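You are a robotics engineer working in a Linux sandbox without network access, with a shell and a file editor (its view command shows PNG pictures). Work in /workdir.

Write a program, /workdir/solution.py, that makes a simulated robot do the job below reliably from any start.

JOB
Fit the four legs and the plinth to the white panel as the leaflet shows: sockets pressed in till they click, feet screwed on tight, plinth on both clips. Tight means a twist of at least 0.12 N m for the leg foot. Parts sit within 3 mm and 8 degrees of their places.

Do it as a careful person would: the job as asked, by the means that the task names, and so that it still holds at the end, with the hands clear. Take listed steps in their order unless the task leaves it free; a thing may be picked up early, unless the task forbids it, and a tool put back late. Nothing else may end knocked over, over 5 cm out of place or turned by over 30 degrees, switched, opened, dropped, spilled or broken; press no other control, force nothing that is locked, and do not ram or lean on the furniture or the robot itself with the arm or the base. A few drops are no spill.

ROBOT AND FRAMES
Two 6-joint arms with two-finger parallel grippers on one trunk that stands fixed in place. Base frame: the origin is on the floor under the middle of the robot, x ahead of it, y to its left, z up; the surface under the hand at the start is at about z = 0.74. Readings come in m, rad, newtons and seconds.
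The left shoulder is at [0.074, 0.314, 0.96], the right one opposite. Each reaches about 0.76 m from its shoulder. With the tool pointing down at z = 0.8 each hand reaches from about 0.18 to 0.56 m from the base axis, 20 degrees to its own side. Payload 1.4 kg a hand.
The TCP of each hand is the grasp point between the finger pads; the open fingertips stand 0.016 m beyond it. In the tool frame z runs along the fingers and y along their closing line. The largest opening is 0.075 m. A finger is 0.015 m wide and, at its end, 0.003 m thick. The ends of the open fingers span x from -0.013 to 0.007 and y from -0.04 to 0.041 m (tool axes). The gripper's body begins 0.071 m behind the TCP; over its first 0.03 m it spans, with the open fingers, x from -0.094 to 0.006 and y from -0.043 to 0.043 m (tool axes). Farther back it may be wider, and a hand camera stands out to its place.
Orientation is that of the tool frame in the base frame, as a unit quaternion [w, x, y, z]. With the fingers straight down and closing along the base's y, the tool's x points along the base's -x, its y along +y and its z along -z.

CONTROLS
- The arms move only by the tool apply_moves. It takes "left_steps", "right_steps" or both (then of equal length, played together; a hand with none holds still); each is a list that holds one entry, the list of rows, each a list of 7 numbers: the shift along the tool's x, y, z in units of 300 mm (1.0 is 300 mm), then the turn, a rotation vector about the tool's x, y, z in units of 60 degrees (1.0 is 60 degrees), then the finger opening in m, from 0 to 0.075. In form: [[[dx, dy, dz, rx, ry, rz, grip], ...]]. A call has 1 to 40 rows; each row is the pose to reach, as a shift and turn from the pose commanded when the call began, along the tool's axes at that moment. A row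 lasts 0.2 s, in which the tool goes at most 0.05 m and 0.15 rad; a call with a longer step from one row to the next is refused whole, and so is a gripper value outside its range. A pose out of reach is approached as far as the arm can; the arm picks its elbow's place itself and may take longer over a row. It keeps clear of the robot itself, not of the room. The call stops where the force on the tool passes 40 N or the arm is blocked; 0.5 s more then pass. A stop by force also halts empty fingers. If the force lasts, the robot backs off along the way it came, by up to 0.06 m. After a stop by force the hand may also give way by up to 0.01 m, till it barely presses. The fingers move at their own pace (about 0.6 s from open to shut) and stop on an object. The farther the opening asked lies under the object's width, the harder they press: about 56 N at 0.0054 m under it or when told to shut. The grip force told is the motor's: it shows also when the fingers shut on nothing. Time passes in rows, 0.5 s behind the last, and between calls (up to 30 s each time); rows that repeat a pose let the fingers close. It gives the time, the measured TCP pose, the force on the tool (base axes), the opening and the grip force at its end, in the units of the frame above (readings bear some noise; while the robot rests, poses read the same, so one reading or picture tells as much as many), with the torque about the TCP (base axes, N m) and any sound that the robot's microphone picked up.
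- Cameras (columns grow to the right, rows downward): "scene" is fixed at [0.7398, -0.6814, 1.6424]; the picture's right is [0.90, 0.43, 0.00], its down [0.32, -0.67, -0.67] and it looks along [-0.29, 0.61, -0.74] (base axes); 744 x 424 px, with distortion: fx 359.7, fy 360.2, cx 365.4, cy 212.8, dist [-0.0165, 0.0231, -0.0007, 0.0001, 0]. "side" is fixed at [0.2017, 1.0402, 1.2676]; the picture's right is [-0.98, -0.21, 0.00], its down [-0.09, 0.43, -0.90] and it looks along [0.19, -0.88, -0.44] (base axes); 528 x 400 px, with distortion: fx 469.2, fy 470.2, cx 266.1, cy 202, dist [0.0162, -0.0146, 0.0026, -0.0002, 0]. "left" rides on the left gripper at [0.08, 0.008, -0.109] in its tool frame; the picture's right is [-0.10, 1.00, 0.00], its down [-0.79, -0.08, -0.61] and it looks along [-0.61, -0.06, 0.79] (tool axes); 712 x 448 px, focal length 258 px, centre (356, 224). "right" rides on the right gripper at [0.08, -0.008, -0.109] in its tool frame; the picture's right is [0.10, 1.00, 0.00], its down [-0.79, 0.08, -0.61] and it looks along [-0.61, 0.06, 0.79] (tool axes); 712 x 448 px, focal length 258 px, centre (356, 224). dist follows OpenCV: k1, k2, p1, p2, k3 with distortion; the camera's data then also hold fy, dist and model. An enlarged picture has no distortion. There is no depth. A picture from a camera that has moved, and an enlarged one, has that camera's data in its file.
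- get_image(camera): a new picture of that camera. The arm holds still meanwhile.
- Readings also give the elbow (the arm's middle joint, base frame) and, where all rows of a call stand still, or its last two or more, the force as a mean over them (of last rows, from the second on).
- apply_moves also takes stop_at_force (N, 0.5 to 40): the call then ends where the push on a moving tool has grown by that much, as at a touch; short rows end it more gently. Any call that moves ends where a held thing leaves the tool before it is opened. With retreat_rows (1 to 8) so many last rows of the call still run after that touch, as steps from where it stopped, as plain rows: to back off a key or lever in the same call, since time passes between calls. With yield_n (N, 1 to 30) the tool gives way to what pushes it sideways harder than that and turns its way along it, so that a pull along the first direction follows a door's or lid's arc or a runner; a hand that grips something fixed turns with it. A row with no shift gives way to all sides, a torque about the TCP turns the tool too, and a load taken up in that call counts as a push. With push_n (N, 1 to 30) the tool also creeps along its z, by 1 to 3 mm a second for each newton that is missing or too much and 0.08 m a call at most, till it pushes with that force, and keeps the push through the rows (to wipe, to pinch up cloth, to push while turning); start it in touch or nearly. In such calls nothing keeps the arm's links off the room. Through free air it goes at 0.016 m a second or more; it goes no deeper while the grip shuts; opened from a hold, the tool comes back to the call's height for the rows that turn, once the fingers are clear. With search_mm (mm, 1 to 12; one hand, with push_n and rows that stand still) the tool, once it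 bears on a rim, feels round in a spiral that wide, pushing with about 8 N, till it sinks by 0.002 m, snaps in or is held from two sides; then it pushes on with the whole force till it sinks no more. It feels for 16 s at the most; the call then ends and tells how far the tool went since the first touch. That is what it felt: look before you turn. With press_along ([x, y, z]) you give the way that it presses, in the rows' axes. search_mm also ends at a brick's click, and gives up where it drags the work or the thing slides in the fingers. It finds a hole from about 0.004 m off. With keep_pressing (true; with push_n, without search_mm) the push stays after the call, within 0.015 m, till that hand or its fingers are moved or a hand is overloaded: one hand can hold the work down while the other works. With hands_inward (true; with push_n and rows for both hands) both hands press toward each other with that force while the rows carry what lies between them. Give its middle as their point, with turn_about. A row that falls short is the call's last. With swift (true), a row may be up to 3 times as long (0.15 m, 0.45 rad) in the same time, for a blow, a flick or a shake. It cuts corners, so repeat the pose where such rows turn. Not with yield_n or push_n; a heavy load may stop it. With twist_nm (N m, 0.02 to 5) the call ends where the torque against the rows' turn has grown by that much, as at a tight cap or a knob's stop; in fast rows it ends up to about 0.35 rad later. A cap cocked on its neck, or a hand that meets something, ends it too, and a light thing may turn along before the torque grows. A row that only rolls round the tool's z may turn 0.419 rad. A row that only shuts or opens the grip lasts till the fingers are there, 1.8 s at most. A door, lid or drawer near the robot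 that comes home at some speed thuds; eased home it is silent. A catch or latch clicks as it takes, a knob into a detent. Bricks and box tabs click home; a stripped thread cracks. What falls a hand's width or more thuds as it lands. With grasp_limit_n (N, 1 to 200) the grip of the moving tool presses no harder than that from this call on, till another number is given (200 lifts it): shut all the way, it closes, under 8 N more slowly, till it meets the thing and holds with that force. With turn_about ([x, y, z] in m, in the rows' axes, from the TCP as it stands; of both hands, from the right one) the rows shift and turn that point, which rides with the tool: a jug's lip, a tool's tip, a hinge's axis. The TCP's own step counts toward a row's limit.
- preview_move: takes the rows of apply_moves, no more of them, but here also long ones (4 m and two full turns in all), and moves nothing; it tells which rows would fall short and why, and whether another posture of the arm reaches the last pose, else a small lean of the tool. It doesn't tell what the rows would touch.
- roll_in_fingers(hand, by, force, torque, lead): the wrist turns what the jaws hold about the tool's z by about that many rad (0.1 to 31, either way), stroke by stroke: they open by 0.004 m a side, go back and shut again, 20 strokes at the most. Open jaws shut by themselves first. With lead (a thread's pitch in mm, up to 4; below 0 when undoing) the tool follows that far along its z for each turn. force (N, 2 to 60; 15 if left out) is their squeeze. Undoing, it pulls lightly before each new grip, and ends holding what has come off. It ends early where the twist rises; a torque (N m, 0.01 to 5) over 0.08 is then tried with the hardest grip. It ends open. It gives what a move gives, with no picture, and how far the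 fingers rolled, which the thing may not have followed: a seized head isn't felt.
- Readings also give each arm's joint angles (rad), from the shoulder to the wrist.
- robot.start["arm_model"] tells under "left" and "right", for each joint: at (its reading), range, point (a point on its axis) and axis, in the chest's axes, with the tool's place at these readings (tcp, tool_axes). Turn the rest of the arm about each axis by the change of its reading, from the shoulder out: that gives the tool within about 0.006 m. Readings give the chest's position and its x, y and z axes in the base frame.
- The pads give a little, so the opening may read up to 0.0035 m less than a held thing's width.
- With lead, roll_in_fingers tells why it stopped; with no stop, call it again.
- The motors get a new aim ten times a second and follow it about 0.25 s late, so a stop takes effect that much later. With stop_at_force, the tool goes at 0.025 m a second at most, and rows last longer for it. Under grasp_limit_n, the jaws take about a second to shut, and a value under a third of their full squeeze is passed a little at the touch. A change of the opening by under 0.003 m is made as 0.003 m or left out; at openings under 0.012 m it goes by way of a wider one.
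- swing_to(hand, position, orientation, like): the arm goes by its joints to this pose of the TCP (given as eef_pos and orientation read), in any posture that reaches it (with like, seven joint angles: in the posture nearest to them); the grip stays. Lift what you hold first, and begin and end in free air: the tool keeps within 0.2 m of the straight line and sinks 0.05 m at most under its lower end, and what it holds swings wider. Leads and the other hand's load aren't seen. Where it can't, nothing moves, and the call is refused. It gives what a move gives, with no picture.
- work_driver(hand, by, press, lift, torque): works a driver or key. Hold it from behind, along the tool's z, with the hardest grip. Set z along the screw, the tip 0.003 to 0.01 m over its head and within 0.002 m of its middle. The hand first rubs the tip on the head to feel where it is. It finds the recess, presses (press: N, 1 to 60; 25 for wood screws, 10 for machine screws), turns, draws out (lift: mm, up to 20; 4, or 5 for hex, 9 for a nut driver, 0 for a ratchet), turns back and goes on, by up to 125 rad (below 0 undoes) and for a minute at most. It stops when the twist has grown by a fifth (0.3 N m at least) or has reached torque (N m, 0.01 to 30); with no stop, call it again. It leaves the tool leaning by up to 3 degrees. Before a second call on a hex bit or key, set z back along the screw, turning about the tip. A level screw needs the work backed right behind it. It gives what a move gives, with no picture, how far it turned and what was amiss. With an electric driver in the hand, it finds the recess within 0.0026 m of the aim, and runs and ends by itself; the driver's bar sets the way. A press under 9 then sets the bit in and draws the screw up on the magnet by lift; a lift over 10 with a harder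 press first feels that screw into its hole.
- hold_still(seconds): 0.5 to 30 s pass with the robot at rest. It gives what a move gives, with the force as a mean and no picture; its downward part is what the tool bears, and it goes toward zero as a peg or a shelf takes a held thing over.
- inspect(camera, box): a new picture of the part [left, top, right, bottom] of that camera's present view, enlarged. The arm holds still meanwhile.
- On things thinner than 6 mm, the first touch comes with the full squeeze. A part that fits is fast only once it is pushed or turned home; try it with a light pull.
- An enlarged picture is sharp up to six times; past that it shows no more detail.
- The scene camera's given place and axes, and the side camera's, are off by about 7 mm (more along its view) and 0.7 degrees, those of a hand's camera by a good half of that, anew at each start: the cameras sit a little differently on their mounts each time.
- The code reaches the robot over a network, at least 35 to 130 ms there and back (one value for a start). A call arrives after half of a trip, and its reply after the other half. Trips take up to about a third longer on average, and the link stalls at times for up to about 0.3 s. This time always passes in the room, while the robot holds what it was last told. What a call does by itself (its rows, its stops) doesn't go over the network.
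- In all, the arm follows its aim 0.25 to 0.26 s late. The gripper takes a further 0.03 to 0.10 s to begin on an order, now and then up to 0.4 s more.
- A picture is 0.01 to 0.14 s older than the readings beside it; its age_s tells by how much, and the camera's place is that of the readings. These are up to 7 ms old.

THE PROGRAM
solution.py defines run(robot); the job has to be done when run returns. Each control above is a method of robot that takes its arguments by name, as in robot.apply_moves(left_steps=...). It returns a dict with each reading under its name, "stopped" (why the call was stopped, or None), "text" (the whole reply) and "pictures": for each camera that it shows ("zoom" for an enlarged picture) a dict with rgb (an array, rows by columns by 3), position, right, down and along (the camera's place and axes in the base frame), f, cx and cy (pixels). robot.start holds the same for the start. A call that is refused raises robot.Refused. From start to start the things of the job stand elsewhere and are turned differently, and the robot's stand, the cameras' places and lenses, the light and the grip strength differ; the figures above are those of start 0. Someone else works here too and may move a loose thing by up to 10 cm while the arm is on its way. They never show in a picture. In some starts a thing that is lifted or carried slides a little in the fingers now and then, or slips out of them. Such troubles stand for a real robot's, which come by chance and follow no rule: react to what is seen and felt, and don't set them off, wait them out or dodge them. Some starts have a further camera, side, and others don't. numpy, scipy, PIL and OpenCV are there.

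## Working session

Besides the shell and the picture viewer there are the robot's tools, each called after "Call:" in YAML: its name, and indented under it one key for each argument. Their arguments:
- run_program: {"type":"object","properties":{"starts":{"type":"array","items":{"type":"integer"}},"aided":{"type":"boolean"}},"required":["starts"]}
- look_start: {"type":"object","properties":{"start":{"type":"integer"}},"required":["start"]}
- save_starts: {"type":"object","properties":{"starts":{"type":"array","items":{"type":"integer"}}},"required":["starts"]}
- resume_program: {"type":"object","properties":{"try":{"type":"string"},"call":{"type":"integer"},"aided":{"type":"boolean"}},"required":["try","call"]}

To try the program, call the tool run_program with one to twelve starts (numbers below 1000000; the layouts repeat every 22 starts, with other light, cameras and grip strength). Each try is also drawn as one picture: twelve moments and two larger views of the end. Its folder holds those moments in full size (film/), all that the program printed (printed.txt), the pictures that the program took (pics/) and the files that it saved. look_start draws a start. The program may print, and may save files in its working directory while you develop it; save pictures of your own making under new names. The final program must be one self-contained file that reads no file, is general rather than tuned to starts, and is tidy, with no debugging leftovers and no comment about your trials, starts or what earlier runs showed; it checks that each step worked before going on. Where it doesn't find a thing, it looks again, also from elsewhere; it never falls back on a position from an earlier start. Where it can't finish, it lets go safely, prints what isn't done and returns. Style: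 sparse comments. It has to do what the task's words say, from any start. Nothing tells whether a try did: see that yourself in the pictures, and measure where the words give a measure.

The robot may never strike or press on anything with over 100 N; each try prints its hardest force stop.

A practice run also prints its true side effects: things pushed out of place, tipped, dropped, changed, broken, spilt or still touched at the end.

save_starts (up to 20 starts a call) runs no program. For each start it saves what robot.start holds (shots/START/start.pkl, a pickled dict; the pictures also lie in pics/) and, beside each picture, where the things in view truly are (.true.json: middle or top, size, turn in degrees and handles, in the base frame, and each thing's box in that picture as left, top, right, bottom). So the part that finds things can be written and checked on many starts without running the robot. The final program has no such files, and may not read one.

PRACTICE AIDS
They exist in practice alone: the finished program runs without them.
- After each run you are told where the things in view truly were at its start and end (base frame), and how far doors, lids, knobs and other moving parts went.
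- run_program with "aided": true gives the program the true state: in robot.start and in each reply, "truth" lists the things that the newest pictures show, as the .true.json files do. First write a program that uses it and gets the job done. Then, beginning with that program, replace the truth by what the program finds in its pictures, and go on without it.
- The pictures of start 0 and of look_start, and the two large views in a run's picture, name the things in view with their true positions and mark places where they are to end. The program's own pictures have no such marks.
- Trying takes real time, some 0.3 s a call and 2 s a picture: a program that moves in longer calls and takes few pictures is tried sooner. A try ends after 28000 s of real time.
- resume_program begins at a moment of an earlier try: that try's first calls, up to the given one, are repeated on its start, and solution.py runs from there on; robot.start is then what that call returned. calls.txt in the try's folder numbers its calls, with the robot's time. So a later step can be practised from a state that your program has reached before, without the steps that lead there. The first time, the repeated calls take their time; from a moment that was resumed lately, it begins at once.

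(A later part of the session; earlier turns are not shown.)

```bash
cd /workdir && cat dev/p9_steps.py
```

```text
# ---------------------------------------------------------------- the steps

# The palm meets the tube's top before a clip is quite down, so the clip is let go a little higher.
HOVER, CLIP_DROP = 0.06, 0.02
# How a part enters: its slant in degrees, how far its seat gives way, and the depth that shows it is in (mm).
ENTRIES = {"socket": (8, 0, 3.5), "tube": (5, 0, 3.5), "clip": (-6, 8, 4.2), "foot": (0, 0, 3.5)}
# Offsets (mm, toward the arm and across) at which a part is tried, in three rounds.
TRIES = [[(0, 0), (0, 1.5), (0, -1.5)], [(0, 0), (2, 0), (-2, 0)], [(0, 3), (0, -3), (2, 2), (2, -2), (-2, 2), (-2, -2)]]
THREAD_TURNS = 4.0
# The turning fingers slip on the foot at about 0.35 N m; both hands must feel at least TIGHT.
TURNING_GRIP, TIGHT = 14, 0.2
PLINTH_WEIGHT = 5.2
# Heights of the plinth over the panel: where its rails meet the clips, and where it is brought up to them.
ON_CLIPS, OVER_CLIPS, STAND_OFF = 0.025, 0.034, 0.018
SIDE_STANDS = [(55, 20, 0.24), (80, 20, 0.24)]
PLINTH_STANDS = [(65, 30, 0.32), (40, 30, 0.33), (15, 35, 0.35)]


class Job(Bench):
    """The steps of the leaflet."""

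    def __init__(self, robot):
        super().__init__(robot)
        self.done = set()

    # Getting a part into its seat.

    def sight_seat(self, arm, kind, hole, anew):
        """Measures the place where the held part has to enter, and the part anew if asked; gives that place."""
        under, _, slide = SEATS[kind]
        support = self.panel if under == "panel" else self.legs[hole][under]
        local = np.r_[hole, 0] * MM if under == "panel" else support.points[:, 2].max() * Z
        seen, mouth = Body(under, support.T), support.T @ pose(local)
        arm.held.T = arm.T @ arm.hold
        if anew or under != "panel":
            view = self.close_up(arm, arm.held, Body("mouth", mouth, [Round(-30, 0, 25, BLACK)]))
        if anew:
            self.check_hold(arm, view)
        if under == "panel":
            view = arm.look()
        view.hidden.append(arm.held)
        spreads = {"panel": [4, 4, 1, 0.3, 0.3, 1], "socket": [4, 4, 1, 0.5, 0.5, 1], "tube": [5, 5, 1, 2, 2, 1]}[under]
        others = [body for body in self.near(support) if body is not arm.held]
        found, count, _ = refine(seen, [view], hinged(seen, mouth, spreads), others, (8, 5, 3, 1.5, 1, 0.7), step=2 * MM)
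        log("seat", under, "%.2f" % found, count, (gap(mouth, seen.T @ pose(local)) * 1e3).round(1))
        view.hidden.pop()
        show(view, [seen, arm.held], others, "seat")
        if found < 0.4 or count < 25:
            raise Trouble(f"the place for the {kind} is not to be seen")
        if under == "panel":
            self.shift_panel(seen.T)
        else:
            support.T = seen.T
        return apply(seen.T, local)

    def enter(self, arm, mouth, R, aside):
        """Tries to get the held part's end into or over the mouth. It is slanted so that its low edge dips, and drawn to the wall."""
        slant, play, depth = ENTRIES[arm.held.kind]
        inward = unit((arm.base - mouth) * [1, 1, 0])
        across, arc = np.cross(Z, inward), arm.rates()[:, 1]
        target = mouth + (aside[0] - 2 * (slant != 0)) * MM * inward + aside[1] * MM * across
        slanted = turn(across * slant * DEG) @ R
        arm.glide(pose(target + 0.007 * arc / arc[2], slanted) @ inv(arm.hold), 0.2)
        arm.trim(target)
        arm.lower(mouth[2] - 0.006)
        log("  poke", ((arm.tip - mouth) @ np.c_[inward, across, Z] * 1e3).round(1))
        for drag in (0.7, 1.4, 2.1, 2.8, 3.5, 4, 4, 4.5, 5) if slant else (0, 0):
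            gone = (arm.tip - target) @ inward
            if arm.tip[2] < mouth[2] - depth * MM or gone > 0.007 + 1.5 * play * MM:
                break
            at = target + max(gone, min(gone + 0.003, play * MM)) * inward
            arm.bear(pose([*at[:2], arm.tip[2] - 0.002], slanted), drag * inward - 2.5 * Z)
            log("  drag", ((arm.tip - mouth) @ np.c_[inward, across, Z] * 1e3).round(1), arm.force)
        if arm.tip[2] < mouth[2] - depth * MM:
            if arm.held.kind == "socket":
                return True
            for _ in range(3):
                at = arm.tip + (mouth - arm.tip) * (play > 0) / 2
                arm.bear(pose([*at[:2], arm.tip[2] - 0.004], R), -1.5 * Z)
                log("  sink", ((arm.tip - mouth) @ np.c_[inward, across, Z] * 1e3).round(1), arm.force)
                if arm.tip[2] < mouth[2] - 0.008:
                    return True
        arm.ease()
        arm.glide(nudged(arm.T, (mouth[2] + 0.01 - arm.tip[2]) * Z), 0.2)
        return False

    def insert(self, kind, hole, span=0):
        """Fetches a part and gets its end into or onto its seat; gives the arm and the part's pose when home."""
        short = CLIP_DROP * (kind == "clip")
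        slide = SEATS[kind][2] * MM - short
        rises = (slide / 2, slide + 0.01, slide + HOVER)
        end = self.options(kind, self.home(kind, hole, short), rises, reserve=0.3)
        arm = self.fetch(kind, ndimage.minimum_filter1d(end, 2 * span + 1, mode="wrap").max(2))
        for tries in TRIES:
            home = self.turned(arm, [self.home(kind, hole, short)], rises, span)
            self.tried[1:] = [(arm, home @ inv(arm.hold))]
            self.travel(arm, arm.joints(nudged(home, (slide + HOVER) * Z) @ inv(arm.hold)))
            mouth, R = self.sight_seat(arm, kind, hole, True), home[:3, :3]
            arm.glide(pose(mouth + 0.014 * Z, R) @ inv(arm.hold), 0.3)
            if kind != "foot":
                mouth = self.sight_seat(arm, kind, hole, False)
            for aside in tries:
                if self.enter(arm, mouth, R, aside):
                    arm.held.T, arm.held.fitted, self.legs[hole][kind] = self.home(kind, hole), True, arm.held
                    return arm, pose([*(mouth if kind == "clip" else arm.tip)[:2], mouth[2] - slide], R)
        raise Trouble(f"the {kind} doesn't go in")

    def regrip(self, part, home):
        """Takes hold of a part that is in its seat, so that it can be brought home; gives the arm and that pose."""
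        rating = np.minimum(*(self.options(part.kind, T, (), part) for T in (part.T, home)))
        if not np.isfinite(rating.max()):
            raise Trouble(f"the {part.kind} can't be gripped again")
        side, k, heading = np.unravel_index(rating.argmax(), rating.shape)
        arm, (tools, widths) = self.arms[side], grasps(part.kind)
        self.park(self.other(arm))
        self.take(arm, part, tools[k, heading], widths[k])
        return arm, pose([*arm.tip[:2], home[2, 3]], (home @ tools[k, heading] @ arm.hold)[:3, :3])

    def begin(self, kind, hole, span=0):
        if kind in self.legs[hole]:
            return self.regrip(self.legs[hole][kind], self.home(kind, hole))
        return self.insert(kind, hole, span)

    def finish(self, arm, hole, over=0.0):
        """Lets go of the part and sees that it stands in its place, or so far over it."""
        part = arm.held
        arm.ease()
        self.let_go(arm)
        part.T = home = self.home(part.kind, hole, over)
        try:
            self.relook(arm, part)
        except Lost:
            self.measure(arm, part, SIDE_STANDS, [3, 3, 6, 2, 2, 5])
        if part.T[2, 3] - home[2, 3] > 0.004:
            raise Trouble(f"the {part.kind} stands too high")

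    def holds_fast(self, arm):
        """Tries the held part with a light pull."""
        arm.ease()
        T = arm.T @ arm.hold
        arm.bear(nudged(T, 0.004 * Z), 2.5 * Z)
        log("  pull", (arm.tip - T[:3, 3]) * 1e3)
        return arm.tip[2] < T[2, 3] + 0.004

    def fit_socket(self, hole):
        arm, home = self.begin("socket", hole)
        for force in (4, 9, 14, 18, 22, 26, 30, 34, 38):
            arm.bear(pose([*home[:2, 3], arm.tip[2] - MM], home[:3, :3]), -force * Z)
            log("  press", force, ((arm.tip - home[:3, 3]) * 1e3).round(1), arm.force)
            if arm.heard("snap"):
                break
        else:
            if arm.tip[2] > home[2, 3] + 0.002 or not self.holds_fast(arm):
                arm.bear(home, -2 * Z)
                raise Trouble("the socket didn't click")
        arm.bear(home, -2 * Z)
        self.finish(arm, hole)

    def slide_home(self, arm, home, force):
        arm.glide(nudged(home, 0.002 * Z) @ inv(arm.hold), 0.22)
        log("  slid", ((arm.tip - home[:3, 3]) * 1e3).round(1), arm.force)
        for push in (force, 2 * force, 3 * force):
            arm.bear(pose([*home[:2, 3], min(arm.tip[2], home[2, 3] + 0.004) - MM], home[:3, :3]), -push * Z)
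            log("  press", ((arm.tip - home[:3, 3]) * 1e3).round(1), arm.force)
            if arm.tip[2] < home[2, 3] + MM:
                break

    def fit_tube(self, hole):
        arm, home = self.begin("tube", hole)
        self.slide_home(arm, home, 6)
        self.finish(arm, hole)

    def fit_clip(self, hole):
        arm, home = self.begin("clip", hole)
        self.slide_home(arm, home, 2)
        self.finish(arm, hole)
        self.align_clip(hole)

    def sight_clip(self, arm, hole):
        """How far the clip's tab is turned away from the plinth's place."""
        clip = self.legs[hole]["clip"]
        clip.T = pose(self.home("clip", hole)[:3, 3], turn(Z * turn_of(clip.T)[2]))
        self.measure(arm, clip, SIDE_STANDS, [1, 1, 1.5, 1, 1, 15])
        log("clip off", gap(self.home("clip", hole), clip.T)[5] / DEG)
        return abs(gap(self.home("clip", hole), clip.T)[5])

    def align_clip(self, hole):
        clip, looker = self.legs[hole]["clip"], self.arms[hole[1] < 0]
        for allowed in (2, 2, 2.5, 6):
            self.park(self.other(looker))
            off = self.sight_clip(looker, hole)
            if off < allowed * DEG or off < 6 * DEG and not np.isfinite(self.options("clip", clip.T, (), clip).max()):
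                return
            arm, home = self.regrip(clip, self.home("clip", hole))
            arm.glide(nudged(home, 0.002 * Z) @ inv(arm.hold), 0.2)
            self.finish(arm, hole)
        raise Trouble("the clip doesn't point at the plinth's place")

    # Screwing.

    def swing(self, arm, frame, start, end, push=None):
        """Leads the hand round the frame's axis from one heading to another."""
        headings = np.linspace(start, end, int(abs(end - start) / 8) + 2)[1:]
        path = arm.joints(np.array([frame @ pose(R=turn(Z * heading * DEG)) for heading in headings]) @ inv(arm.hold))
        arm.follow(path, 1.0 if push is None else 0.9, push=push)

    def take_foot(self, arm, hole, tool, heading, approach, limit=FULL_GRIP):
        """Grips the foot on its tube; gives the frame to turn it about."""
        foot = self.legs[hole]["foot"]
        self.take(arm, foot, pose(R=turn(Z * heading * DEG)) @ tool, 0.051, approach, limit)
        arm.hold = inv(tool)
        return pose(foot.T[:3, 3], self.panel.T[:3, :3])

    def plan_run_in(self, hole):
        """The hand and grasp that turn the foot best, and the headings between which they do."""
        tools, bodies = self.home("foot", hole) @ FOOT_TURNS, self.bodies(*self.legs[hole].values()) + FIXTURES
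        rating = np.array([ratings(arm, tools, 0.051, bodies, (THREAD,), 0.25) for arm in self.arms])
        spans = range(2, 9)
        rating = np.array([ndimage.minimum_filter1d(rating, 2 * span + 1, mode="wrap") + 0.8 * np.log(span) for span in spans])
        if not np.isfinite(rating.max()):
            raise Trouble("no hand finds room to turn the foot")
        span, side, row, heading = np.unravel_index(rating.argmax(), rating.shape)
        log("run in", self.arms[side].side, "tilt", 8 * row, "span", 20 * spans[span], "%.2f" % rating.max())
        return self.arms[side], FOOT_TURNS[row, 0], 10 * (heading + spans[span]), 10 * (heading - spans[span])

    def fit_foot(self, hole):
        """Sets a foot into its tube and runs it in; the push keeps the tube from turning along."""
        if "foot" not in self.legs[hole]:
            arm, home = self.insert("foot", hole, 2)
            arm.glide(nudged(home, THREAD * Z) @ inv(arm.hold), 0.2)
            self.swing(arm, nudged(home, THREAD * Z), 0, -20, -6 * Z)
            log("  rests", ((arm.tip - home[:3, 3]) * 1e3).round(1), arm.force)
            self.finish(arm, hole, THREAD)
        arm, tool, start, end = self.plan_run_in(hole)
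        self.park(self.other(arm))
        frame, floor = self.take_foot(arm, hole, tool, start, APPROACH), self.home("foot", hole)[2, 3]
        strokes = int(np.ceil(THREAD_TURNS * 360 / (start - end)))
        end, top = start - THREAD_TURNS * 360 / strokes, frame[2, 3]
        for done in range(strokes):
            if done:
                arm.work_fingers(0.067)
                self.swing(arm, frame, end, start)
                arm.work_fingers(0.0)
            if abs(arm.width - 0.05) > 0.004:
                raise Lost("the fingers missed the foot")
            frame[2, 3] = max(top - THREAD * (done + 1) / strokes, floor)
            self.swing(arm, frame, start, end, -9 * Z)
            log("  stroke", ((arm.tip - frame[:3, 3]) * 1e3).round(1), arm.force, arm.twist, arm.width)
        self.let_go(arm)
        self.legs[hole]["foot"].T = self.home("foot", hole)

    def plan_tightening(self, hole):
        """The hand that holds the tube and its grasp; the grasp of the other hand and its middle heading."""
        leg, best = self.legs[hole], (-np.inf,)
        holds, turns = self.home("tube", hole) @ TUBE_HOLDS, self.home("foot", hole) @ FOOT_TURNS
        for holder in self.arms:
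            turner = self.other(holder)
            first = ratings(holder, holds, 0.034, self.bodies(leg["tube"]) + FIXTURES, (), 0.2, FROM_THE_SIDE)
            first -= self.doubts(holder, holds)
            for at in zip(*np.unravel_index(np.argsort(-first, None)[:25], first.shape)):
                if first[at] > best[0] - 0.5:
                    bodies = self.bodies(*leg.values()) + FIXTURES + as_obstacle(holder, holder.joints(holds[at]), 0.04)
                    second = ratings(turner, turns, 0.051, bodies, (), 0.2, FROM_THE_SIDE) - self.doubts(turner, turns)
                    second = ndimage.minimum_filter1d(second, 5, mode="wrap")
                    row, heading = np.unravel_index(second.argmax(), second.shape)
                    value = min(first[at], second.max()) + 0.1 * (first[at] + second.max())
                    if value > best[0]:
                        best = value, holder, TUBE_HOLDS[at], FOOT_TURNS[row, 0], 10 * heading
        if not np.isfinite(best[0]):
            raise Trouble("the hands find no room to tighten the foot")
        log("tightening", best[1].side, "%.2f" % best[0], "holder tilt %.0f" % (np.arccos(-best[2][2, 2]) / DEG), "turner tilt %.0f" % (np.arccos(-best[3][2, 2]) / DEG))
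        return best[1:]

    def settle(self, hole):
        for kind in {"tube", "foot"} & set(self.legs[hole]):
            self.legs[hole][kind].T = self.home(kind, hole)

    def tighten(self, hole):
        """One hand holds the tube and feels the twist, while the other turns the foot till its fingers slip."""
< truncated lines 282-294 >
..."], ((turner.tip - frame[:3, 3]) * 1e3).round(1))
            if len(felt) > 1 and min(felt[-2:]) > TIGHT:
                break
            if len(felt) > 1 and TIGHT / 3 < felt[-1] < TIGHT:
                grip = min(grip + 2, 2 * TURNING_GRIP)
            turner.work_fingers(0.067, grip)
            self.swing(turner, frame, middle - 20, middle + 20)
            turner.work_fingers(0.0, grip)
        else:
            raise Trouble("the foot doesn't get tight")
        for arm in (turner, holder):
            self.let_go(arm)
            self.park(arm)
        self.settle(hole)

    # The plinth.

    def plinth_ways(self, panel):
        """Ratings by arm and grasp for bringing the plinth onto its clips, with the panel at this pose."""
        tools, widths = grasps("plinth")
        change, home = panel @ inv(self.panel.T), self.home("plinth")
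        bodies = FIXTURES + [Body(part.kind, change @ part.T) for part in self.fitted() if part.kind != "plinth"]
        poses = np.array([change @ home @ T @ tools for T in (pose(), pose([STAND_OFF, 0, OVER_CLIPS]))])
        return np.array([np.min([ratings(arm, T, widths, bodies, (), 0.2, FROM_THE_SIDE) for T in poses], 0)
                         for arm in self.arms])[..., 0]

    def drawn(self, hole, pull):
        """Where the panel slides to when the leg in this hole is drawn so far."""
        T = self.panel.T
        for _ in range(8):
            lever = T[:3, :3] @ np.r_[hole, 0] * MM
            w = np.cross(lever, pull / 8) / (0.16 ** 2 + lever @ lever)
            T = nudged(T, pull / 8 - np.cross(w, lever), w)
        return T

    def plan_draw(self, start):
        """The hand, leg, grasp and pull that bring the plinth's place into better reach; None if there is no gain."""
        around = [body for body in self.things if not body.fitted and body is not self.panel] + FIXTURES

        def worth(T):
            moved = gap(self.table, T)
            excess = max(norm(moved[:3]) / 0.041, norm(moved[3:]) / (20 * DEG), 1) - 1
            room = clearance(apply(T, self.panel.points)[None], 0.0, around, 0.012, False)[0]
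            reach = (self.plinth_ways(T) + np.minimum(start, 0)).max() if excess < 0.1 else -np.inf
            return reach + 30 * room - 9 * (room < 0.002) - 4 * excess

        best, plan = worth(self.panel.T) + 0.4, None
        pulls = square_grid(np.arange(-70, 21, 10), np.arange(-40, 46, 5)).reshape(-1, 3) * MM
        for hole, pull in itertools.product(NEAR, pulls):
            T, tube = self.drawn(hole, pull), self.legs[hole]["tube"]
            value = worth(T) - 3 * norm(pull)
            if value > best:
                tools, bodies = tube.T @ TUBE_HOLDS, self.bodies(tube) + FIXTURES
                ends = (tools, bodies), (T @ inv(self.panel.T) @ tools, around)
                rating = np.array([np.min([ratings(arm, at, 0.034, near, (), 0.2, FROM_THE_SIDE) for at, near in ends], 0)
                                   - self.doubts(arm, tools) - 20 * TUBE_HOLDS[..., 2, 3] for arm in self.arms])
                if np.isfinite(rating.max()):
                    side, *at = np.unravel_index(rating.argmax(), rating.shape)
                    best, plan = value, (self.arms[side], hole, TUBE_HOLDS[tuple(at)], pull)
        log("draw", "%.2f -> %.2f" % (worth(self.panel.T), best), plan and (plan[0].side, plan[1], plan[3], gap(self.table, self.drawn(plan[1], plan[3]))))
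        return plan

    def draw_panel(self, arm, hole, tool, pull):
        """Slides the panel a little by one of its legs."""
        self.park(self.other(arm))
        self.take(arm, self.legs[hole]["tube"], tool, 0.034, FROM_THE_SIDE)
        start, goal = arm.tip, self.drawn(hole, pull) @ inv(self.panel.T) @ arm.T
        for force in np.arange(1.5, 10, 0.7):
            arm.glide(goal, 0.2, force * unit(pull) - Z)
            log("  drawn", force, (arm.tip - start) * 1e3, arm.force)
            if (arm.tip - start - pull) @ unit(pull) > -0.005:
                break
        self.shift_panel(self.drawn(hole, (arm.tip - start) * [1, 1, 0]))
        arm.ease()
        self.let_go(arm)
        self.settle(hole)
        views = [self.view(arm, self.panel.T[:3, 3], aside, 18, 0.4) for aside in (-35, 0, 35)]
        self.find_panel([view for view in views if view])

    def carry(self, arm, goal):
        """Carries the plinth upright to the goal, by way of a place beside it if the straight way is too close."""
        start, bodies, best = arm.T @ arm.hold, self.around(arm), (-np.inf,)
        for out, aside in itertools.product((0, 0.02, 0.04), (0, -0.05, -0.1, -0.15)):
            via = goal @ pose([out, -aside * arm.sign, 0.006]) @ inv(arm.hold)
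            path = np.vstack([arm.line(via), arm.line(goal @ inv(arm.hold), via)])
            if slack(path).min() > 0:
                room = min(clearance(carried(arm, path, arm.held, arm.hold), 0.0, bodies).min(),
                           clearance(*arm_cloud(arm, path, arm.width), bodies).min())
                best = max(best, (min(room, 0.015) - 0.01 * (out - aside), path), key=lambda way: way[0])
        log("carry", best[0])
        if best[0] < 0.002:
            raise Trouble("the plinth finds no free way")
        arm.follow(best[1], 0.35)

    def hang(self, arm, T):
        """Brings the plinth to T in free air."""
        for _ in range(3):
            arm.glide(T @ inv(arm.hold), 0.15)
            miss = gap(T, arm.T @ arm.hold)
            log("hang", (miss * 1e3).round(1))
            if norm(miss[:3]) < 0.003 and abs(miss[5]) < 0.012:
                break
            arm.weigh()

    def sight_plinth(self, arm, plinth):
        """Measures the plinth with the other hand's camera; gives how far it is off its place, in the panel's axes."""
        if arm.held:
            plinth.T = arm.T @ arm.hold
        self.measure(self.other(arm), plinth, PLINTH_STANDS, [6, 6, 5, 3, 2, 2])
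        arm.hold = inv(arm.T) @ plinth.T
        log("plinth off", self.plinth_off(plinth.T)[:3] * 1e3, self.plinth_off(plinth.T)[3:] / DEG)
        return self.plinth_off(plinth.T)

    def plinth_off(self, T):
        return gap(pose(), inv(self.home("plinth")) @ T)

    def on_clips(self, T):
        return (abs(self.plinth_off(T)[[0, 1, 2, 5]]) < [0.0045, 0.009, ON_CLIPS - 0.007, 2.5 * DEG]).all()

    def plinth_starts(self):
        """The plinth, and the ratings by arm and grasp for lifting it."""
        if not self.loose("plinth"):
            raise Lost("the plinth is not to be seen")
        plinth = self.loose("plinth")[0]
        return plinth, self.options("plinth", plinth.T, (0.06,), plinth)[..., 0]

    def make_room(self):
        """Draws the panel nearer if the plinth's place is out of reach, and sees that the clips still stand right."""
        for _ in range(3):
            plan = self.plan_draw(self.plinth_starts()[1])
            if plan is None:
                break
            self.draw_panel(*plan)
        for hole in FAR:
            self.align_clip(hole)

    def take_plinth(self):
        (plinth, start), end = self.plinth_starts(), self.plinth_ways(self.panel.T)
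        if norm(self.plinth_off(plinth.T)[:3]) < 0.03:
            start = end
        rating = np.minimum(start, end) + 0.1 * (start + end)
        if not np.isfinite(rating.max()):
            raise Trouble("the plinth can't be brought to its place")
        side, k = np.unravel_index(rating.argmax(), rating.shape)
        arm, (tools, widths) = self.arms[side], grasps("plinth")
        log("plinth grasp", arm.side, k, start[side, k], end[side, k])
        self.park(self.other(arm))
        self.take(arm, plinth, tools[k, 0], widths[k], FROM_THE_SIDE if start is end else APPROACH)
        arm.load, arm.way_out = PLINTH_WEIGHT, FROM_THE_SIDE
        return arm

    def slide_on(self, arm, aside):
        """Tries to lower the plinth's rails over both clips."""
        home = self.home("plinth")
        tabs = [apply(inv(home) @ self.legs[hole]["clip"].T, 0.029 * X)[1] for hole in FAR]
        target, arc = apply(home, [-0.001, np.mean(tabs) + aside * MM, ON_CLIPS]), arm.rates()[:, 1]
        self.hang(arm, pose(target + 0.009 * arc / arc[2] + 0.003 * home[:3, 0], home[:3, :3]))
        arm.trim(target)
        log("  trimmed", (apply(inv(home), arm.tip) * 1e3).round(1), gap(home, arm.T @ arm.hold)[3:] / DEG)
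        arm.lower(target[2] - 0.012)
        log("  lowered", (apply(inv(home), arm.tip) * 1e3).round(1), arm.force)
        if arm.tip[2] > target[2] - 0.007:
            arm.bear(nudged(arm.T @ arm.hold, -0.006 * Z), -1.5 * Z)
            log("  borne", (apply(inv(home), arm.tip) * 1e3).round(1), arm.force)
        if arm.tip[2] < target[2] - 0.007:
            self.sight_plinth(arm, arm.held)
            if self.on_clips(arm.held.T):
                return True
        arm.ease()
        arm.lower(target[2] + 0.009)
        return False

    def engage(self, arm):
        """Lifts the plinth and brings it down on the clips."""
        T, hover = arm.T, self.home("plinth") @ pose([STAND_OFF, 0, OVER_CLIPS])
        level = max(arm.tip[2] + 0.03, TABLE + 0.065) - arm.tip[2]
        for rise in (0.75 * level, level):
            arm.glide(nudged(T, rise * Z), 0.15)
            arm.weigh()
        self.carry(arm, hover)
        arm.weigh()
        for again, offsets in enumerate(((0, 1.8, -1.8), (0, -1, 1), (0, 3, -3))):
            self.hang(arm, hover)
            if again:
                for hole in FAR:
                    self.sight_clip(self.other(arm), hole)
            self.sight_plinth(arm, arm.held)
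            checkpoint(self, arm.robot, "hover")
            if any(self.slide_on(arm, aside) for aside in offsets):
                return
        raise Trouble("the plinth doesn't go onto the clips")

    def stand(self, arm, T):
        """Sets the held plinth down at T and edges it into place."""
        arm.glide(nudged(T, 0.004 * Z) @ inv(arm.hold), 0.1)
        push = -2.0 * Z
        for _ in range(8):
            arm.bear(T, push)
            miss = (T[:3, 3] - arm.tip) * [1, 1, 0]
            log("  stand", (apply(inv(T), arm.tip) * 1e3).round(1), push)
            if norm(miss) < 0.9 * MM:
                break
            push = push + np.clip(200 * miss, -0.6, 0.6)
        arm.load = 0.0
        arm.ease()
        log("  stood", (apply(inv(T), arm.tip) * 1e3).round(1))

    def fit_plinth(self, _=None):
        plinth = self.plinth_starts()[0]
        if norm(self.plinth_off(plinth.T)[:3]) > 0.03:
            self.make_room()
            checkpoint(self, self.arms[0].robot, "drawn")
        for allowed in (1.9, 2.2, 2.6):
            arm = self.take_plinth()
            if not self.on_clips(self.sight_at_rest(arm)):
                self.engage(arm)
            self.stand(arm, self.home("plinth"))
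            self.let_go(arm)
            off = self.sight_plinth(arm, plinth)
            if norm(off[:2]) + max(off[2] - 0.002, 0) < allowed * MM and abs(off[3:]).max() < 3 * DEG:
                return
        raise Trouble("the plinth doesn't stand in its place")

    def sight_at_rest(self, arm):
        """The pose of the plinth just taken, measured if it stands near its place."""
        if norm(self.plinth_off(arm.held.T)[:3]) < 0.03:
            self.sight_plinth(arm, arm.held)
        return arm.held.T

    # The whole job.

    def open_steps(self):
        """The steps still to do, in the leaflet's order; one whose part has gone is open again."""
        steps = [(name, hole) for name, _, holes in STEPS for hole in holes]
        self.done -= {(name, hole) for name, kind, holes in STEPS for hole in holes if hole and kind not in self.legs[hole]}
        return [step for step in steps if step not in self.done]

    def free(self, arm):
        """Empties the hand without dropping anything."""
        part = arm.held
        if part and part.kind == "plinth":
            self.stand(arm, self.plinth_refuge(arm.T @ arm.hold))
        elif part and not part.fitted:
            part.T = arm.T @ arm.hold
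            return self.set_down(arm, *self.stopovers(part))
        elif part:
            arm.ease()
        self.let_go(arm)

    def plinth_refuge(self, T):
        """Where the plinth, now held at T, can be stood: on its clips, in front of them, or where it came from."""
        if self.on_clips(T):
            return self.home("plinth")
        if norm(self.plinth_off(T)[:2]) < 0.04:
            return self.home("plinth") @ pose(0.014 * X)
        return next(body.T for body in self.things if body.kind == "rest")

    def withdraw(self):
        for arm in self.arms:
            self.free(arm)
        for arm in self.arms:
            self.park(arm)

    def give_up(self, arm):
        """Lowers whatever the hand still holds till it rests on something, and lets go."""
        while arm.held and not arm.held.fitted and arm.tip[2] > TABLE:
            level = arm.tip[2]
            arm.glide(nudged(arm.T, -0.015 * Z), 0.2)
            if arm.tip[2] > level - 0.006:
                break
        self.let_go(arm)
        self.park(arm)


STEPS = [("fit_socket", "socket", HOLES), ("fit_tube", "tube", HOLES), ("fit_clip", "clip", FAR),
         ("fit_foot", "foot", HOLES), ("tighten", "foot", HOLES), ("fit_plinth", "plinth", [None])]
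FAULTS = (Trouble, ArithmeticError, ValueError, LookupError, cv2.error)


def describe(name, hole):
    place = f" ({'far' if hole in FAR else 'near'} {'left' if hole[1] > 0 else 'right'} leg)" if hole else ""
    return name.replace("_", " ") + place


def work(job, unsure=True):
    failures = collections.Counter()
    while steps := job.open_steps():
        name, hole = step = steps[0]
        try:
            if unsure:
                job.withdraw()
                job.take_stock()
                unsure = False
                checkpoint(job, job.arms[0].robot, "stock")
                continue
            log("#####", name, hole, "t%.0f" % job.arms[0].reply["clock"], "t%.0f" % job.arms[1].reply["clock"])
            job.tried = []
            getattr(job, name)(hole)
            job.done.add(step)
            checkpoint(job, job.arms[0].robot, name)
        except FAULTS as fault:
            print(f"{describe(*step)}: {fault}")
            log("!!!!!", traceback.format_exc()[-900:] if not isinstance(fault, Trouble) else fault)
            job.failed += job.tried
            job.tried, unsure = [], True
            failures[step] += 1
            if failures[step] > MOST_FAILURES:
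                break
    for clear in (job.withdraw, *(functools.partial(job.give_up, arm) for arm in job.arms)):
        try:
            clear()
        except FAULTS as fault:
            print(f"clearing the hands: {fault}")
    left = [describe(*step) for step in job.open_steps()]
    print("Not done: " + ", ".join(left) if left else "All steps are done.")


MOST_FAILURES = 6


def run(robot):
    work(Job(robot))
```

```bash
cd /workdir && sed -n 276,300p dev/p9_steps.py; cat dev/p8_job.py
```

```text
    def settle(self, hole):
        for kind in {"tube", "foot"} & set(self.legs[hole]):
            self.legs[hole][kind].T = self.home(kind, hole)

    def tighten(self, hole):
        """One hand holds the tube and feels the twist, while the other turns the foot till its fingers slip."""
        self.settle(hole)
        holder, hold, tool, middle = self.plan_tightening(hole)
        turner = self.other(holder)
        self.park(turner)
        self.take(holder, self.legs[hole]["tube"], hold, 0.034, FROM_THE_SIDE)
        frame = self.take_foot(turner, hole, tool, middle + 20, FROM_THE_SIDE, TURNING_GRIP)
        holder.note(turner.reply)
        unloaded, felt, grip = holder.twist, [], TURNING_GRIP
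        while len(felt) < 50:
            self.swing(turner, frame, middle + 20, middle - 20)
            holder.note(turner.reply)
            felt.append(min(unloaded - holder.twist, turner.twist))
            log("  twist %.2f %.2f" % (unloaded - holder.twist, turner.twist), grip, turner.reply[turner.side + "_finger_force"], ((turner.tip - frame[:3, 3]) * 1e3).round(1))
            if len(felt) > 1 and min(felt[-2:]) > TIGHT:
                break
            if len(felt) > 1 and TIGHT / 3 < felt[-1] < TIGHT:
                grip = min(grip + 2, 2 * TURNING_GRIP)
            turner.work_fingers(0.067, grip)
            self.swing(turner, frame, middle - 20, middle + 20)


# ---------------------------------------------------------------- the table

PANEL_VIEWS = [(0, 18, 0.46), (45, 18, 0.4), (35, 40, 0.4), (0, 45, 0.47), (-35, 40, 0.4), (-50, 18, 0.4),
               (-80, 18, 0.36), (0, 10, 0.34), (80, 18, 0.36)]
TABLE_VIEWS = [(0.56, 0.1, 0), (0.34, 0.2, -20), (0.58, 0.28, 25), (0.3, 0.36, 0), (0.58, 0.42, -25),
               (0.3, 0.54, 20), (0.5, 0.56, 25), (0.42, 0.64, -20)]
COUNTS = {"socket": 4, "tube": 4, "clip": 2, "foot": 4, "plinth": 1}
SOCKET_LOW = -9.5
TUBE_LOW = SOCKET_LOW + SOCKET_FLOOR
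# For each part: what it goes onto, its height over the panel when home, how far it slides there (mm).
SEATS = {"socket": ("panel", SOCKET_LOW, -SOCKET_LOW),
         "tube": ("socket", TUBE_LOW, SOCKET_TOP - SOCKET_FLOOR),
         "clip": ("tube", SOCKET_LOW + SOCKET_TOP, TUBE_TOP + SOCKET_FLOOR - SOCKET_TOP),
         "foot": ("tube", TUBE_LOW + TUBE_TOP - STEM, STEM)}
THREAD, PLINTH_BACK = 0.012, 0.1006
LYING = {"socket": 103, "tube": 90, "foot": 61}


class Bench:
    """What is known of the table, and the ways to move over it."""

    def __init__(self, robot):
        self.arms = [Arm(robot, "left"), Arm(robot, "right")]
        self.panel, self.table, self.things = None, None, []
        self.legs = {hole: {} for hole in HOLES}
        self.surveys, self.tried, self.failed = 0, [], []

    def other(self, arm):
        return self.arms[arm is self.arms[0]]

    def home(self, kind, hole=None, over=0.0):
        place = PLINTH_BACK * X if kind == "plinth" else np.r_[hole, SEATS[kind][1]] * MM
        return self.panel.T @ pose(place + over * Z)

    def bodies(self, *but):
        return [body for body in self.things if body not in but]

    def near(self, body):
        return [other for other in self.bodies(body) if other.kind not in ("rest", "unseen")
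                and norm(other.middle - body.middle) < other.radius + body.radius + 0.17]

    def fitted(self):
        return [body for body in self.things if body.fitted]

    def wanted(self, kind):
        return COUNTS[kind] - sum(body.kind == kind for body in self.fitted())

    def loose(self, kind):
        parts = [body for body in self.things if body.kind == kind and not body.fitted]
        return sorted(parts, key=lambda part: -part.found)[:self.wanted(kind)]

    def around(self, arm, *but):
        other = self.other(arm)
        return self.bodies(arm.held, *but) + FIXTURES + as_obstacle(other, other.q, other.width)

    def travel(self, arm, q, grip=None):
        arm.follow(route(arm, q, self.around(arm)), 0.7 if arm.held else 1.0, grip)

    def park(self, arm):
        q = np.array([arm.sign * 0.75, -0.45, 0.25, -0.45, 0, 0])
        if abs(arm.q - q).max() > 0.1:
            self.travel(arm, q)

    # Looking.

    def view(self, arm, target, aside, tilt, distance, *bodies):
        """A picture of the target, enlarged round the bodies if some are given; None if the arm can't get there."""
        q = lookout(arm, target, aside, tilt, distance, self.around(arm))
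        if q is None:
            return None
        self.travel(arm, q, WIDEST)
        return self.close_up(arm, *bodies) if bodies else arm.look()

    def close_up(self, arm, *bodies):
        points = np.vstack([apply(body.T, body.points) for body in bodies])
        return arm.look(np.vstack([points + 0.012 * way for way in (X, -X, Y, -Y)]))

    def calibrate(self, arm):
        """Learns the arm's reading errors from views of the bare panel; gives those views."""
        views, movable, arm.sightings = [], self.panel is None, []
        for aside, tilt, distance in PANEL_VIEWS * 2:
            target = np.array([0.44, 0, PANEL_TOP]) if self.panel is None else self.panel.T[:3, 3]
            view = self.view(arm, target, aside, tilt, distance)
            if view is None:
                continue
            known = len(arm.sightings)
            if not (known and sight_panel(arm, view, self.panel.T, known < 4)
                    or sight_panel(arm, view, spot_panel(view), True)):
                continue
            if self.panel is None:
                found = view.T @ arm.sightings[0][2]
                self.panel = Body("panel", pose([*found[:2, 3], PANEL_TOP], turn(Z * turn_of(found)[2])))
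            arm.calibrate(self.panel, movable)
            views.append(view)
            if len(views) == len(PANEL_VIEWS):
                break
        if len(views) < 5:
            raise Trouble("the panel is not to be seen")
        for view in views:
            T = arm.truly(view.q, view.way)
            view.T, view.hidden = T @ arm.true_mount(), arm.own_bodies(T)
        return views

    def look_round(self):
        """Views of the whole table from both hands, from other angles each time."""
        views, swing = [], (1, -1, 0.3)[self.surveys % 3]
        for arm in self.arms:
            self.park(self.other(arm))
            if self.table is None:
                views += self.calibrate(arm)
            else:
                views += [self.view(arm, self.panel.T[:3, 3], aside, 18, 0.42) for aside in (-35, 35)]
            views += [self.view(arm, np.array([x, arm.sign * y, TABLE]), arm.sign * aside * swing, 10, 0.42)
                      for x, y, aside in TABLE_VIEWS]
        self.park(self.arms[1])
        self.surveys += 1
        if self.table is None:
            self.table = self.panel.T.copy()
        return [view for view in views if view]

    def shift_panel(self, T):
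        """Takes note that the panel, with all that is fitted to it, lies at T."""
        change = pose([*T[:2, 3], PANEL_TOP], turn(Z * turn_of(T)[2])) @ inv(self.panel.T)
        for body in self.fitted() + [self.panel]:
            body.T = change @ body.T

    def find_panel(self, views):
        """Finds the panel again in views of it."""
        for view in [None] + views[:3]:
            seen = Body("panel", self.panel.T if view is None else spot_panel(view))
            for reaches in ((25, 18, 12, 8), (8, 5, 3, 2, 1.5)):
                legs = [Body(part.kind, seen.T @ inv(self.panel.T) @ part.T) for part in self.fitted()]
                found, count, _ = refine(seen, views, [20, 20, 1, 0.3, 0.3, 5], legs, reaches, 1.0, 7 * MM)
            log("panel", "%.2f" % found, count, (gap(self.panel.T, seen.T) * 1e3).round(1))
            if found > 0.5 and count > 60:
                return self.shift_panel(seen.T)
        raise Trouble("the panel is not to be seen")

    def on_table(self, body):
        x, y, z = apply(inv(self.table), body.middle)
        return -0.22 < x < 0.4 and abs(y) < 0.65

    def take_stock(self):
        """Finds all that stands on the table."""
        self.things = self.bodies(UNSEEN) + [UNSEEN]
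        views = []
        for _ in range(2):
            views += self.look_round()
            survey = Survey(views)
            if self.surveys > 1:
                self.find_panel([views[i] for i in survey.best_for(self.panel)])
                self.check_legs(survey)
            fixed, ground = self.fitted(), [self.panel]
            ground += [body for body in self.things if "block" in body.kind] or survey.blocks()
            plinth = survey.plinth(ground[:1] + fixed) if self.wanted("plinth") else None
            boards = [plinth] if plinth else []
            boards += [body for body in self.things if body.kind == "rest"] or [Body("rest", body.T) for body in boards]
            parts = [part for part in survey.parts(ground, fixed + boards[:bool(plinth)]) if self.on_table(part)]
            self.things = ground + fixed + boards + parts + [UNSEEN]
            log("stock", [(p.kind, round(float(p.found), 2), p.middle.round(3).tolist(), round(lean(p.T) / DEG)) for p in parts], plinth and plinth.middle)
            if all(len(self.loose(kind)) == self.wanted(kind) for kind in COUNTS):
                break
        self.things.remove(UNSEEN)

    def seated(self, survey, kind, hole):
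        """A part of this kind that the survey shows in its seat; None if there is none."""
        others = [body for body in self.fitted() if body is not self.legs[hole].get(kind)] + [self.panel]
        for over, heading in itertools.product((0, THREAD) if kind == "foot" else (0,), range(0, 360, 360 - 340 * (kind == "clip"))):
            home = self.home(kind, hole, over)
            part = Body(kind, home @ pose(R=turn(Z * heading * DEG)))
            found = survey.fitted(part, others, [3, 3, 3, 3, 3, 10], (5, 3, 1.5))
            log("seated", kind, hole, heading, "%.2f" % found) if found > 0.3 or kind != "clip" else 0
            if found > 0.55 and norm(gap(home, part.T)[:3]) < 0.005 and lean(part.T) < 7 * DEG:
                return part
        return None

    def check_legs(self, survey):
        """Strikes off the fitted parts that are gone, and takes over those that have dropped into their seats."""
        for (hole, leg), (kind, (under, _, _)) in itertools.product(self.legs.items(), SEATS.items()):
            possible = (under == "panel" or under in leg) and (kind != "clip" or hole in FAR)
            if kind not in leg:
                if part := possible and self.seated(survey, kind, hole):
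                    leg[kind], part.fitted = part, True
                    self.things.append(part)
            elif not possible or kind != "clip" and np.subtract(*survey.overlap(leg[kind], [self.panel])) < 0:
                log("gone", kind, hole)
                self.things.remove(leg.pop(kind))

    def relook(self, arm, part):
        """Fits the part to a close view of it from where the hand is."""
        seen, view = Body(part.kind, part.T), self.close_up(arm, part)
        other = self.other(arm)
        view.hidden += as_obstacle(other, other.q, other.width)
        spreads = [4, 4, 1.5, 0.5, 0.5, 2] if part.fitted else [4, 4, 2, 4, 4, 5]
        found, count, _ = refine(seen, [view], hinged(seen, pose(seen.middle), spreads), self.near(part),
                                 (7, 5, 3, 1.5, 1), vague=part.kind == "plinth")
        log("relook", part.kind, "%.2f" % found, count, (gap(part.T, seen.T) * 1e3).round(1))
        show(view, [seen], self.near(part), "relook")
        if found < 0.4 or count < 25:
            raise Lost(f"the {part.kind} is not where it was")
        part.T = seen.T

    def measure(self, arm, part, stands, spreads):
        """Fits the part to views from the hand, each of which is first set right by the panel and its sockets."""
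        other, views = self.other(arm), []
        holes = [hole for hole in HOLES if self.legs[hole].get("socket", part) is not part]
        sockets = [self.legs[hole]["socket"] for hole in holes]
        frame = Body("panel", self.panel.T, SHAPES["panel"][:2] + [
            Round(SOCKET_LOW + low, SOCKET_LOW + high, radius, BLACK, at=hole) for hole in holes
            for low, high, radius in ((PEG, SOCKET_FLOOR, 27.9), (SOCKET_FLOOR, SOCKET_TOP, 21.45))])
        others = [body for body in self.near(self.panel) if body not in sockets + [part]]
        nearby = [socket for socket in sockets if part.distance(socket.middle) < 0.06]
        for heading, tilt, distance in stands:
            aside = (turn_of(self.panel.T)[2] - bearing(arm, part.middle)) / DEG - arm.sign * heading
            whole = self.view(arm, part.middle, aside, tilt, distance)
            if whole is None:
                continue
            close, frame.T = self.close_up(arm, part, *nearby), self.panel.T
            for view in (whole, close):
                view.hidden += as_obstacle(other, other.q, other.width)
            found, count, _ = refine(frame, [whole, close], [3, 3, 2, 0.4, 0.4, 0.5], others + [part], (6, 4, 2.5, 1.5, 1))
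            log("  anchor %.2f" % found, count, (gap(self.panel.T, frame.T) * 1e3).round(1))
            if found > 0.4 and count > 40:
                close.T = self.panel.T @ inv(frame.T) @ close.T
                views.append(close)
        seen = Body(part.kind, part.T)
        others += sockets + [self.panel]
        reaches = (14, 10, 7, 5, 3, 1.5, 1)[3 * (part.kind != "plinth"):]
        found, count, _ = refine(seen, views, hinged(seen, seen.T, spreads), others, reaches, 0.2, vague=part.kind == "plinth")
        log("measure", part.kind, "%.2f" % found, count, (gap(part.T, seen.T) * 1e3).round(1))
        for view in views: show(view, [seen, frame.__class__("panel", self.panel.T, frame.solids)], [body for body in others if body not in sockets + [self.panel]], "measure")
        if found < 0.4 or count < 25:
            raise Trouble(f"the {part.kind} is not to be seen")
        part.T = seen.T

    # Planning.

    def doubts(self, arm, tools):
        """What to take off the ratings of tool poses like those that have failed."""
        return 0.8 * sum((norm(tools[..., :3, 3] - T[:3, 3]) < 0.03) & ((tools[..., :3, :3] * T[:3, :3]).sum((-2, -1)) > 2.9)
                         for culprit, T in self.failed if culprit is arm)

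    def options(self, kind, T, rises, *but, reserve=0.0):
        """Ratings by arm, grasp and heading for a part at T."""
        tools, widths = grasps(kind)
        return np.array([ratings(arm, T @ tools, widths, self.bodies(*but) + FIXTURES, rises, reserve)
                         - self.doubts(arm, T @ tools) for arm in self.arms])

    def grounded(self, part):
        """The part's pose, raised if it was measured to reach into the table or the panel."""
        floor = PANEL_TOP if self.panel.distance(np.r_[part.middle[:2], PANEL_TOP - 0.009]) < 0 else TABLE
        return nudged(part.T, np.clip(floor - apply(part.T, part.points)[:, 2].min(), 0, 0.006) * Z)

    def spots(self, part):
        """A few free places to set the part down: between the arms, and near to each."""
        local = square_grid(np.arange(-0.155, 0.16, 0.02), np.arange(-0.54, 0.55, 0.02)).reshape(-1, 3)
        need = 0.035 if lean(part.T) < 0.8 else part.radius + 0.01
        out = (abs(local[:, :2]) - [0.135, 0.15]).max(1)
        holes = norm(local[:, None, :2] - np.array(HOLES) * MM).min(1)
        points = apply(self.panel.T, local - np.outer(out > 0, Z) * (PANEL_TOP - TABLE))
        room = np.min([body.distance(points + 0.01 * Z) for body in self.bodies(part, self.panel)], 0)
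        free = (abs(out) > need - 0.008) & (holes > 0.035) & (room > need + 0.012)
        free &= apply(inv(self.table), points)[:, 0] - need > -0.195
        points, cramped = points[free], np.maximum(0.1 - room[free], 0)
        reach = np.array([norm((points - arm.base)[:, :2]) for arm in self.arms])
        chosen = []
        for cost, most in ((reach.max(0), 5), (abs(reach[0] - 0.37), 2), (abs(reach[1] - 0.37), 2)):
            cost = cost + 1.5 * cramped + 0.1 * norm(points - part.middle)
            for _ in range(most):
                apart = np.all([norm(points - spot) > 0.05 for spot in chosen + [Z * 9]], 0)
                if apart.any():
                    chosen.append(points[apart][cost[apart].argmin()])
        return chosen

    def stopovers(self, part):
        """Poses in which the part can be left to be gripped anew."""
        poses = [resting(part.kind, 0, heading * DEG) for heading in range(0, 360, 30 if part.kind == "clip" else 360)]
        if lean(part.T) > 0.8 and part.kind != "clip":
            poses += [resting(part.kind, LYING[part.kind] * DEG, heading * DEG) for heading in range(0, 360, 45)]
        return [nudged(T, spot) for spot in self.spots(part) for T in poses]

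    def plan(self, kind, end):
        """The part to take, the arm, the grasp and its width, and where to set the part down first (None if nowhere)."""
        parts = self.loose(kind)
        if not parts:
            raise Lost(f"no {kind} is to be seen")
        starts = [self.options(kind, self.grounded(part), (0.035,), part) for part in parts]
        best = (-np.inf,)

        def consider(part, start, target, value, stop):
            nonlocal best
            both = np.minimum(start.max(2), target) + 0.1 * (start.max(2) + target)
            side, k = np.unravel_index(both.argmax(), both.shape)
            if value(both.max()) > best[0]:
                best = value(both.max()), part, self.arms[side], k, start[side, k].argmax(), stop

        for part, start in zip(parts, starts):
            consider(part, start, end, lambda first: first, None)
        if best[0] < 2.3:
            part, start = max(zip(parts, starts), key=lambda pair: pair[1].max() - lean(pair[0].T))
            stops = self.stopovers(part)
            mids = np.array([self.options(kind, T, (0.035,), part).max(2) for T in stops])
            last = np.minimum(mids, end).max((1, 2))
            onward = np.maximum(last, [np.minimum(np.minimum(mids, mid).max((1, 2)), last).max() - 1 for mid in mids])
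            for T, mid, rest in zip(stops, mids, onward):
                consider(part, start, mid, lambda first: min(first, 1.2 * rest) + 0.1 * first - 1.5, T)
        if not np.isfinite(best[0]):
            raise Trouble(f"no {kind} can be brought to its place")
        _, part, arm, k, heading, stop = best
        log("plan", kind, "value %.2f" % best[0], arm.side, part.middle, "lean %.0f" % (lean(part.T) / DEG), "tilt %.0f" % (np.arccos(-grasps(kind)[0][k, 0, 2, 2]) / DEG), None if stop is None else stop[:3, 3])
        return part, arm, grasps(kind)[0][k, heading], grasps(kind)[1][k], stop

    def turned(self, arm, poses, rises, span=0):
        """That one of the poses of the held part which suits the arm best, turned about its axis if it is round."""
        headings = range(0, 360, 360 if arm.held.kind in ("clip", "plinth") else 10)
        poses = np.array([[T @ pose(R=turn(Z * heading * DEG)) for heading in headings] for T in poses])
        rating = ratings(arm, poses @ inv(arm.hold), arm.span, self.bodies(arm.held) + FIXTURES, rises)
        rating = ndimage.minimum_filter1d(rating, 2 * span + 1, mode="wrap")
        if rating.size > 1 and not np.isfinite(rating.max()):
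            raise Trouble(f"the {arm.held.kind} can't be brought there as it is held")
        return poses[np.unravel_index(rating.argmax(), rating.shape)]

    # Taking and setting down.

    def take(self, arm, part, tool, width, approach=APPROACH, limit=FULL_GRIP):
        """Takes hold of the part with the tool at this pose in the part's frame."""
        self.tried = [(arm, part.T @ tool)]
        self.travel(arm, arm.joints(backed(part.T @ tool, *approach[1])), width + AJAR)
        self.relook(arm, part)
        arm.span, arm.way_out = width, approach
        arm.glide(backed(part.T @ tool, *approach[0]), 0.5)
        arm.glide(part.T @ tool, 0.25)
        miss = gap(part.T @ tool, arm.T)
        arm.work_fingers(0.0, limit)
        log("grasp miss", (miss * 1e3).round(1), "width", arm.width, width)
        if not -0.005 < arm.width - width < 0.003:
            raise Lost(f"the fingers missed the {part.kind}")
        arm.held, arm.hold = part, inv(tool)

    def check_hold(self, arm, view):
        """Measures how the part lies in the fingers; a large slide is believed only if the picture plainly shows it."""
        part, fits = arm.held, [(35, arm.T @ arm.hold)]
        if arm.width < arm.span - 0.012:
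            arm.held = None
            raise Slipped(f"the {part.kind} slipped out of the fingers")
        for spreads, reaches, odds in (([2, 1, 2, 0.7, 0.7, 2], (4, 2), 1.25), ([8, 2, 8, 2, 12, 3], (12, 8, 5, 3, 2), 1)):
            part.T = arm.T @ arm.hold
            found, count, _ = refine(part, [view], hinged(part, arm.T, spreads), self.near(part),
                                     reaches + (1, 0.6, 0.5), step=1.5 * MM, vague=True)
            fits.append((odds * found * count, part.T))
            log("hold", "%.2f" % found, count, (gap(arm.hold, inv(arm.T) @ part.T) * 1e3).round(1))
        part.T = max(fits, key=lambda fit: fit[0])[1]
        arm.hold = inv(arm.T) @ part.T
        show(view, [part], self.near(part), "hold", (arm.T, fits[0][1]))

    def let_go(self, arm):
        """Opens the fingers and draws the hand back the way it came."""
        if arm.held and not arm.held.fitted:
            arm.held.T = arm.T @ arm.hold
        arm.held, arm.load = None, 0.0
        arm.work_fingers(min(max(arm.span, arm.width - 0.01) + AJAR, WIDEST))
        T, stations, arm.way_out = arm.T, arm.way_out, ()
        for station, speed in zip(stations, (0.3, 0.5)):
            if slack(arm.joints(backed(T, *station))) > -0.05:
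                arm.glide(backed(T, *station), speed)

    def set_down(self, arm, *poses):
        part, T = arm.held, self.turned(arm, poses, (0.035,))
        self.travel(arm, arm.joints(nudged(T, 0.035 * Z) @ inv(arm.hold)))
        self.check_hold(arm, self.close_up(arm, Body(part.kind, arm.T @ arm.hold)))
        arm.glide(nudged(T, 0.006 * Z) @ inv(arm.hold), 0.3)
        arm.lower(T[2, 3] - 0.003)
        log("set down", (arm.tip - T[:3, 3]) * 1e3)
        self.let_go(arm)

    def fetch(self, kind, end):
        """Gets a part of this kind into a hand that can bring it to its place, by way of stopovers if need be."""
        for _ in range(5):
            part, arm, tool, width, stop = self.plan(kind, end)
            self.park(self.other(arm))
            self.take(arm, part, tool, width)
            arm.glide(nudged(arm.T, 0.035 * Z), 0.2)
            self.check_hold(arm, self.close_up(arm, Body(kind, arm.T @ arm.hold)))
            if stop is None:
                return arm
            self.set_down(arm, stop)
            self.relook(arm, part)
        raise Trouble(f"the {kind} can't be gripped as it has to be")
```

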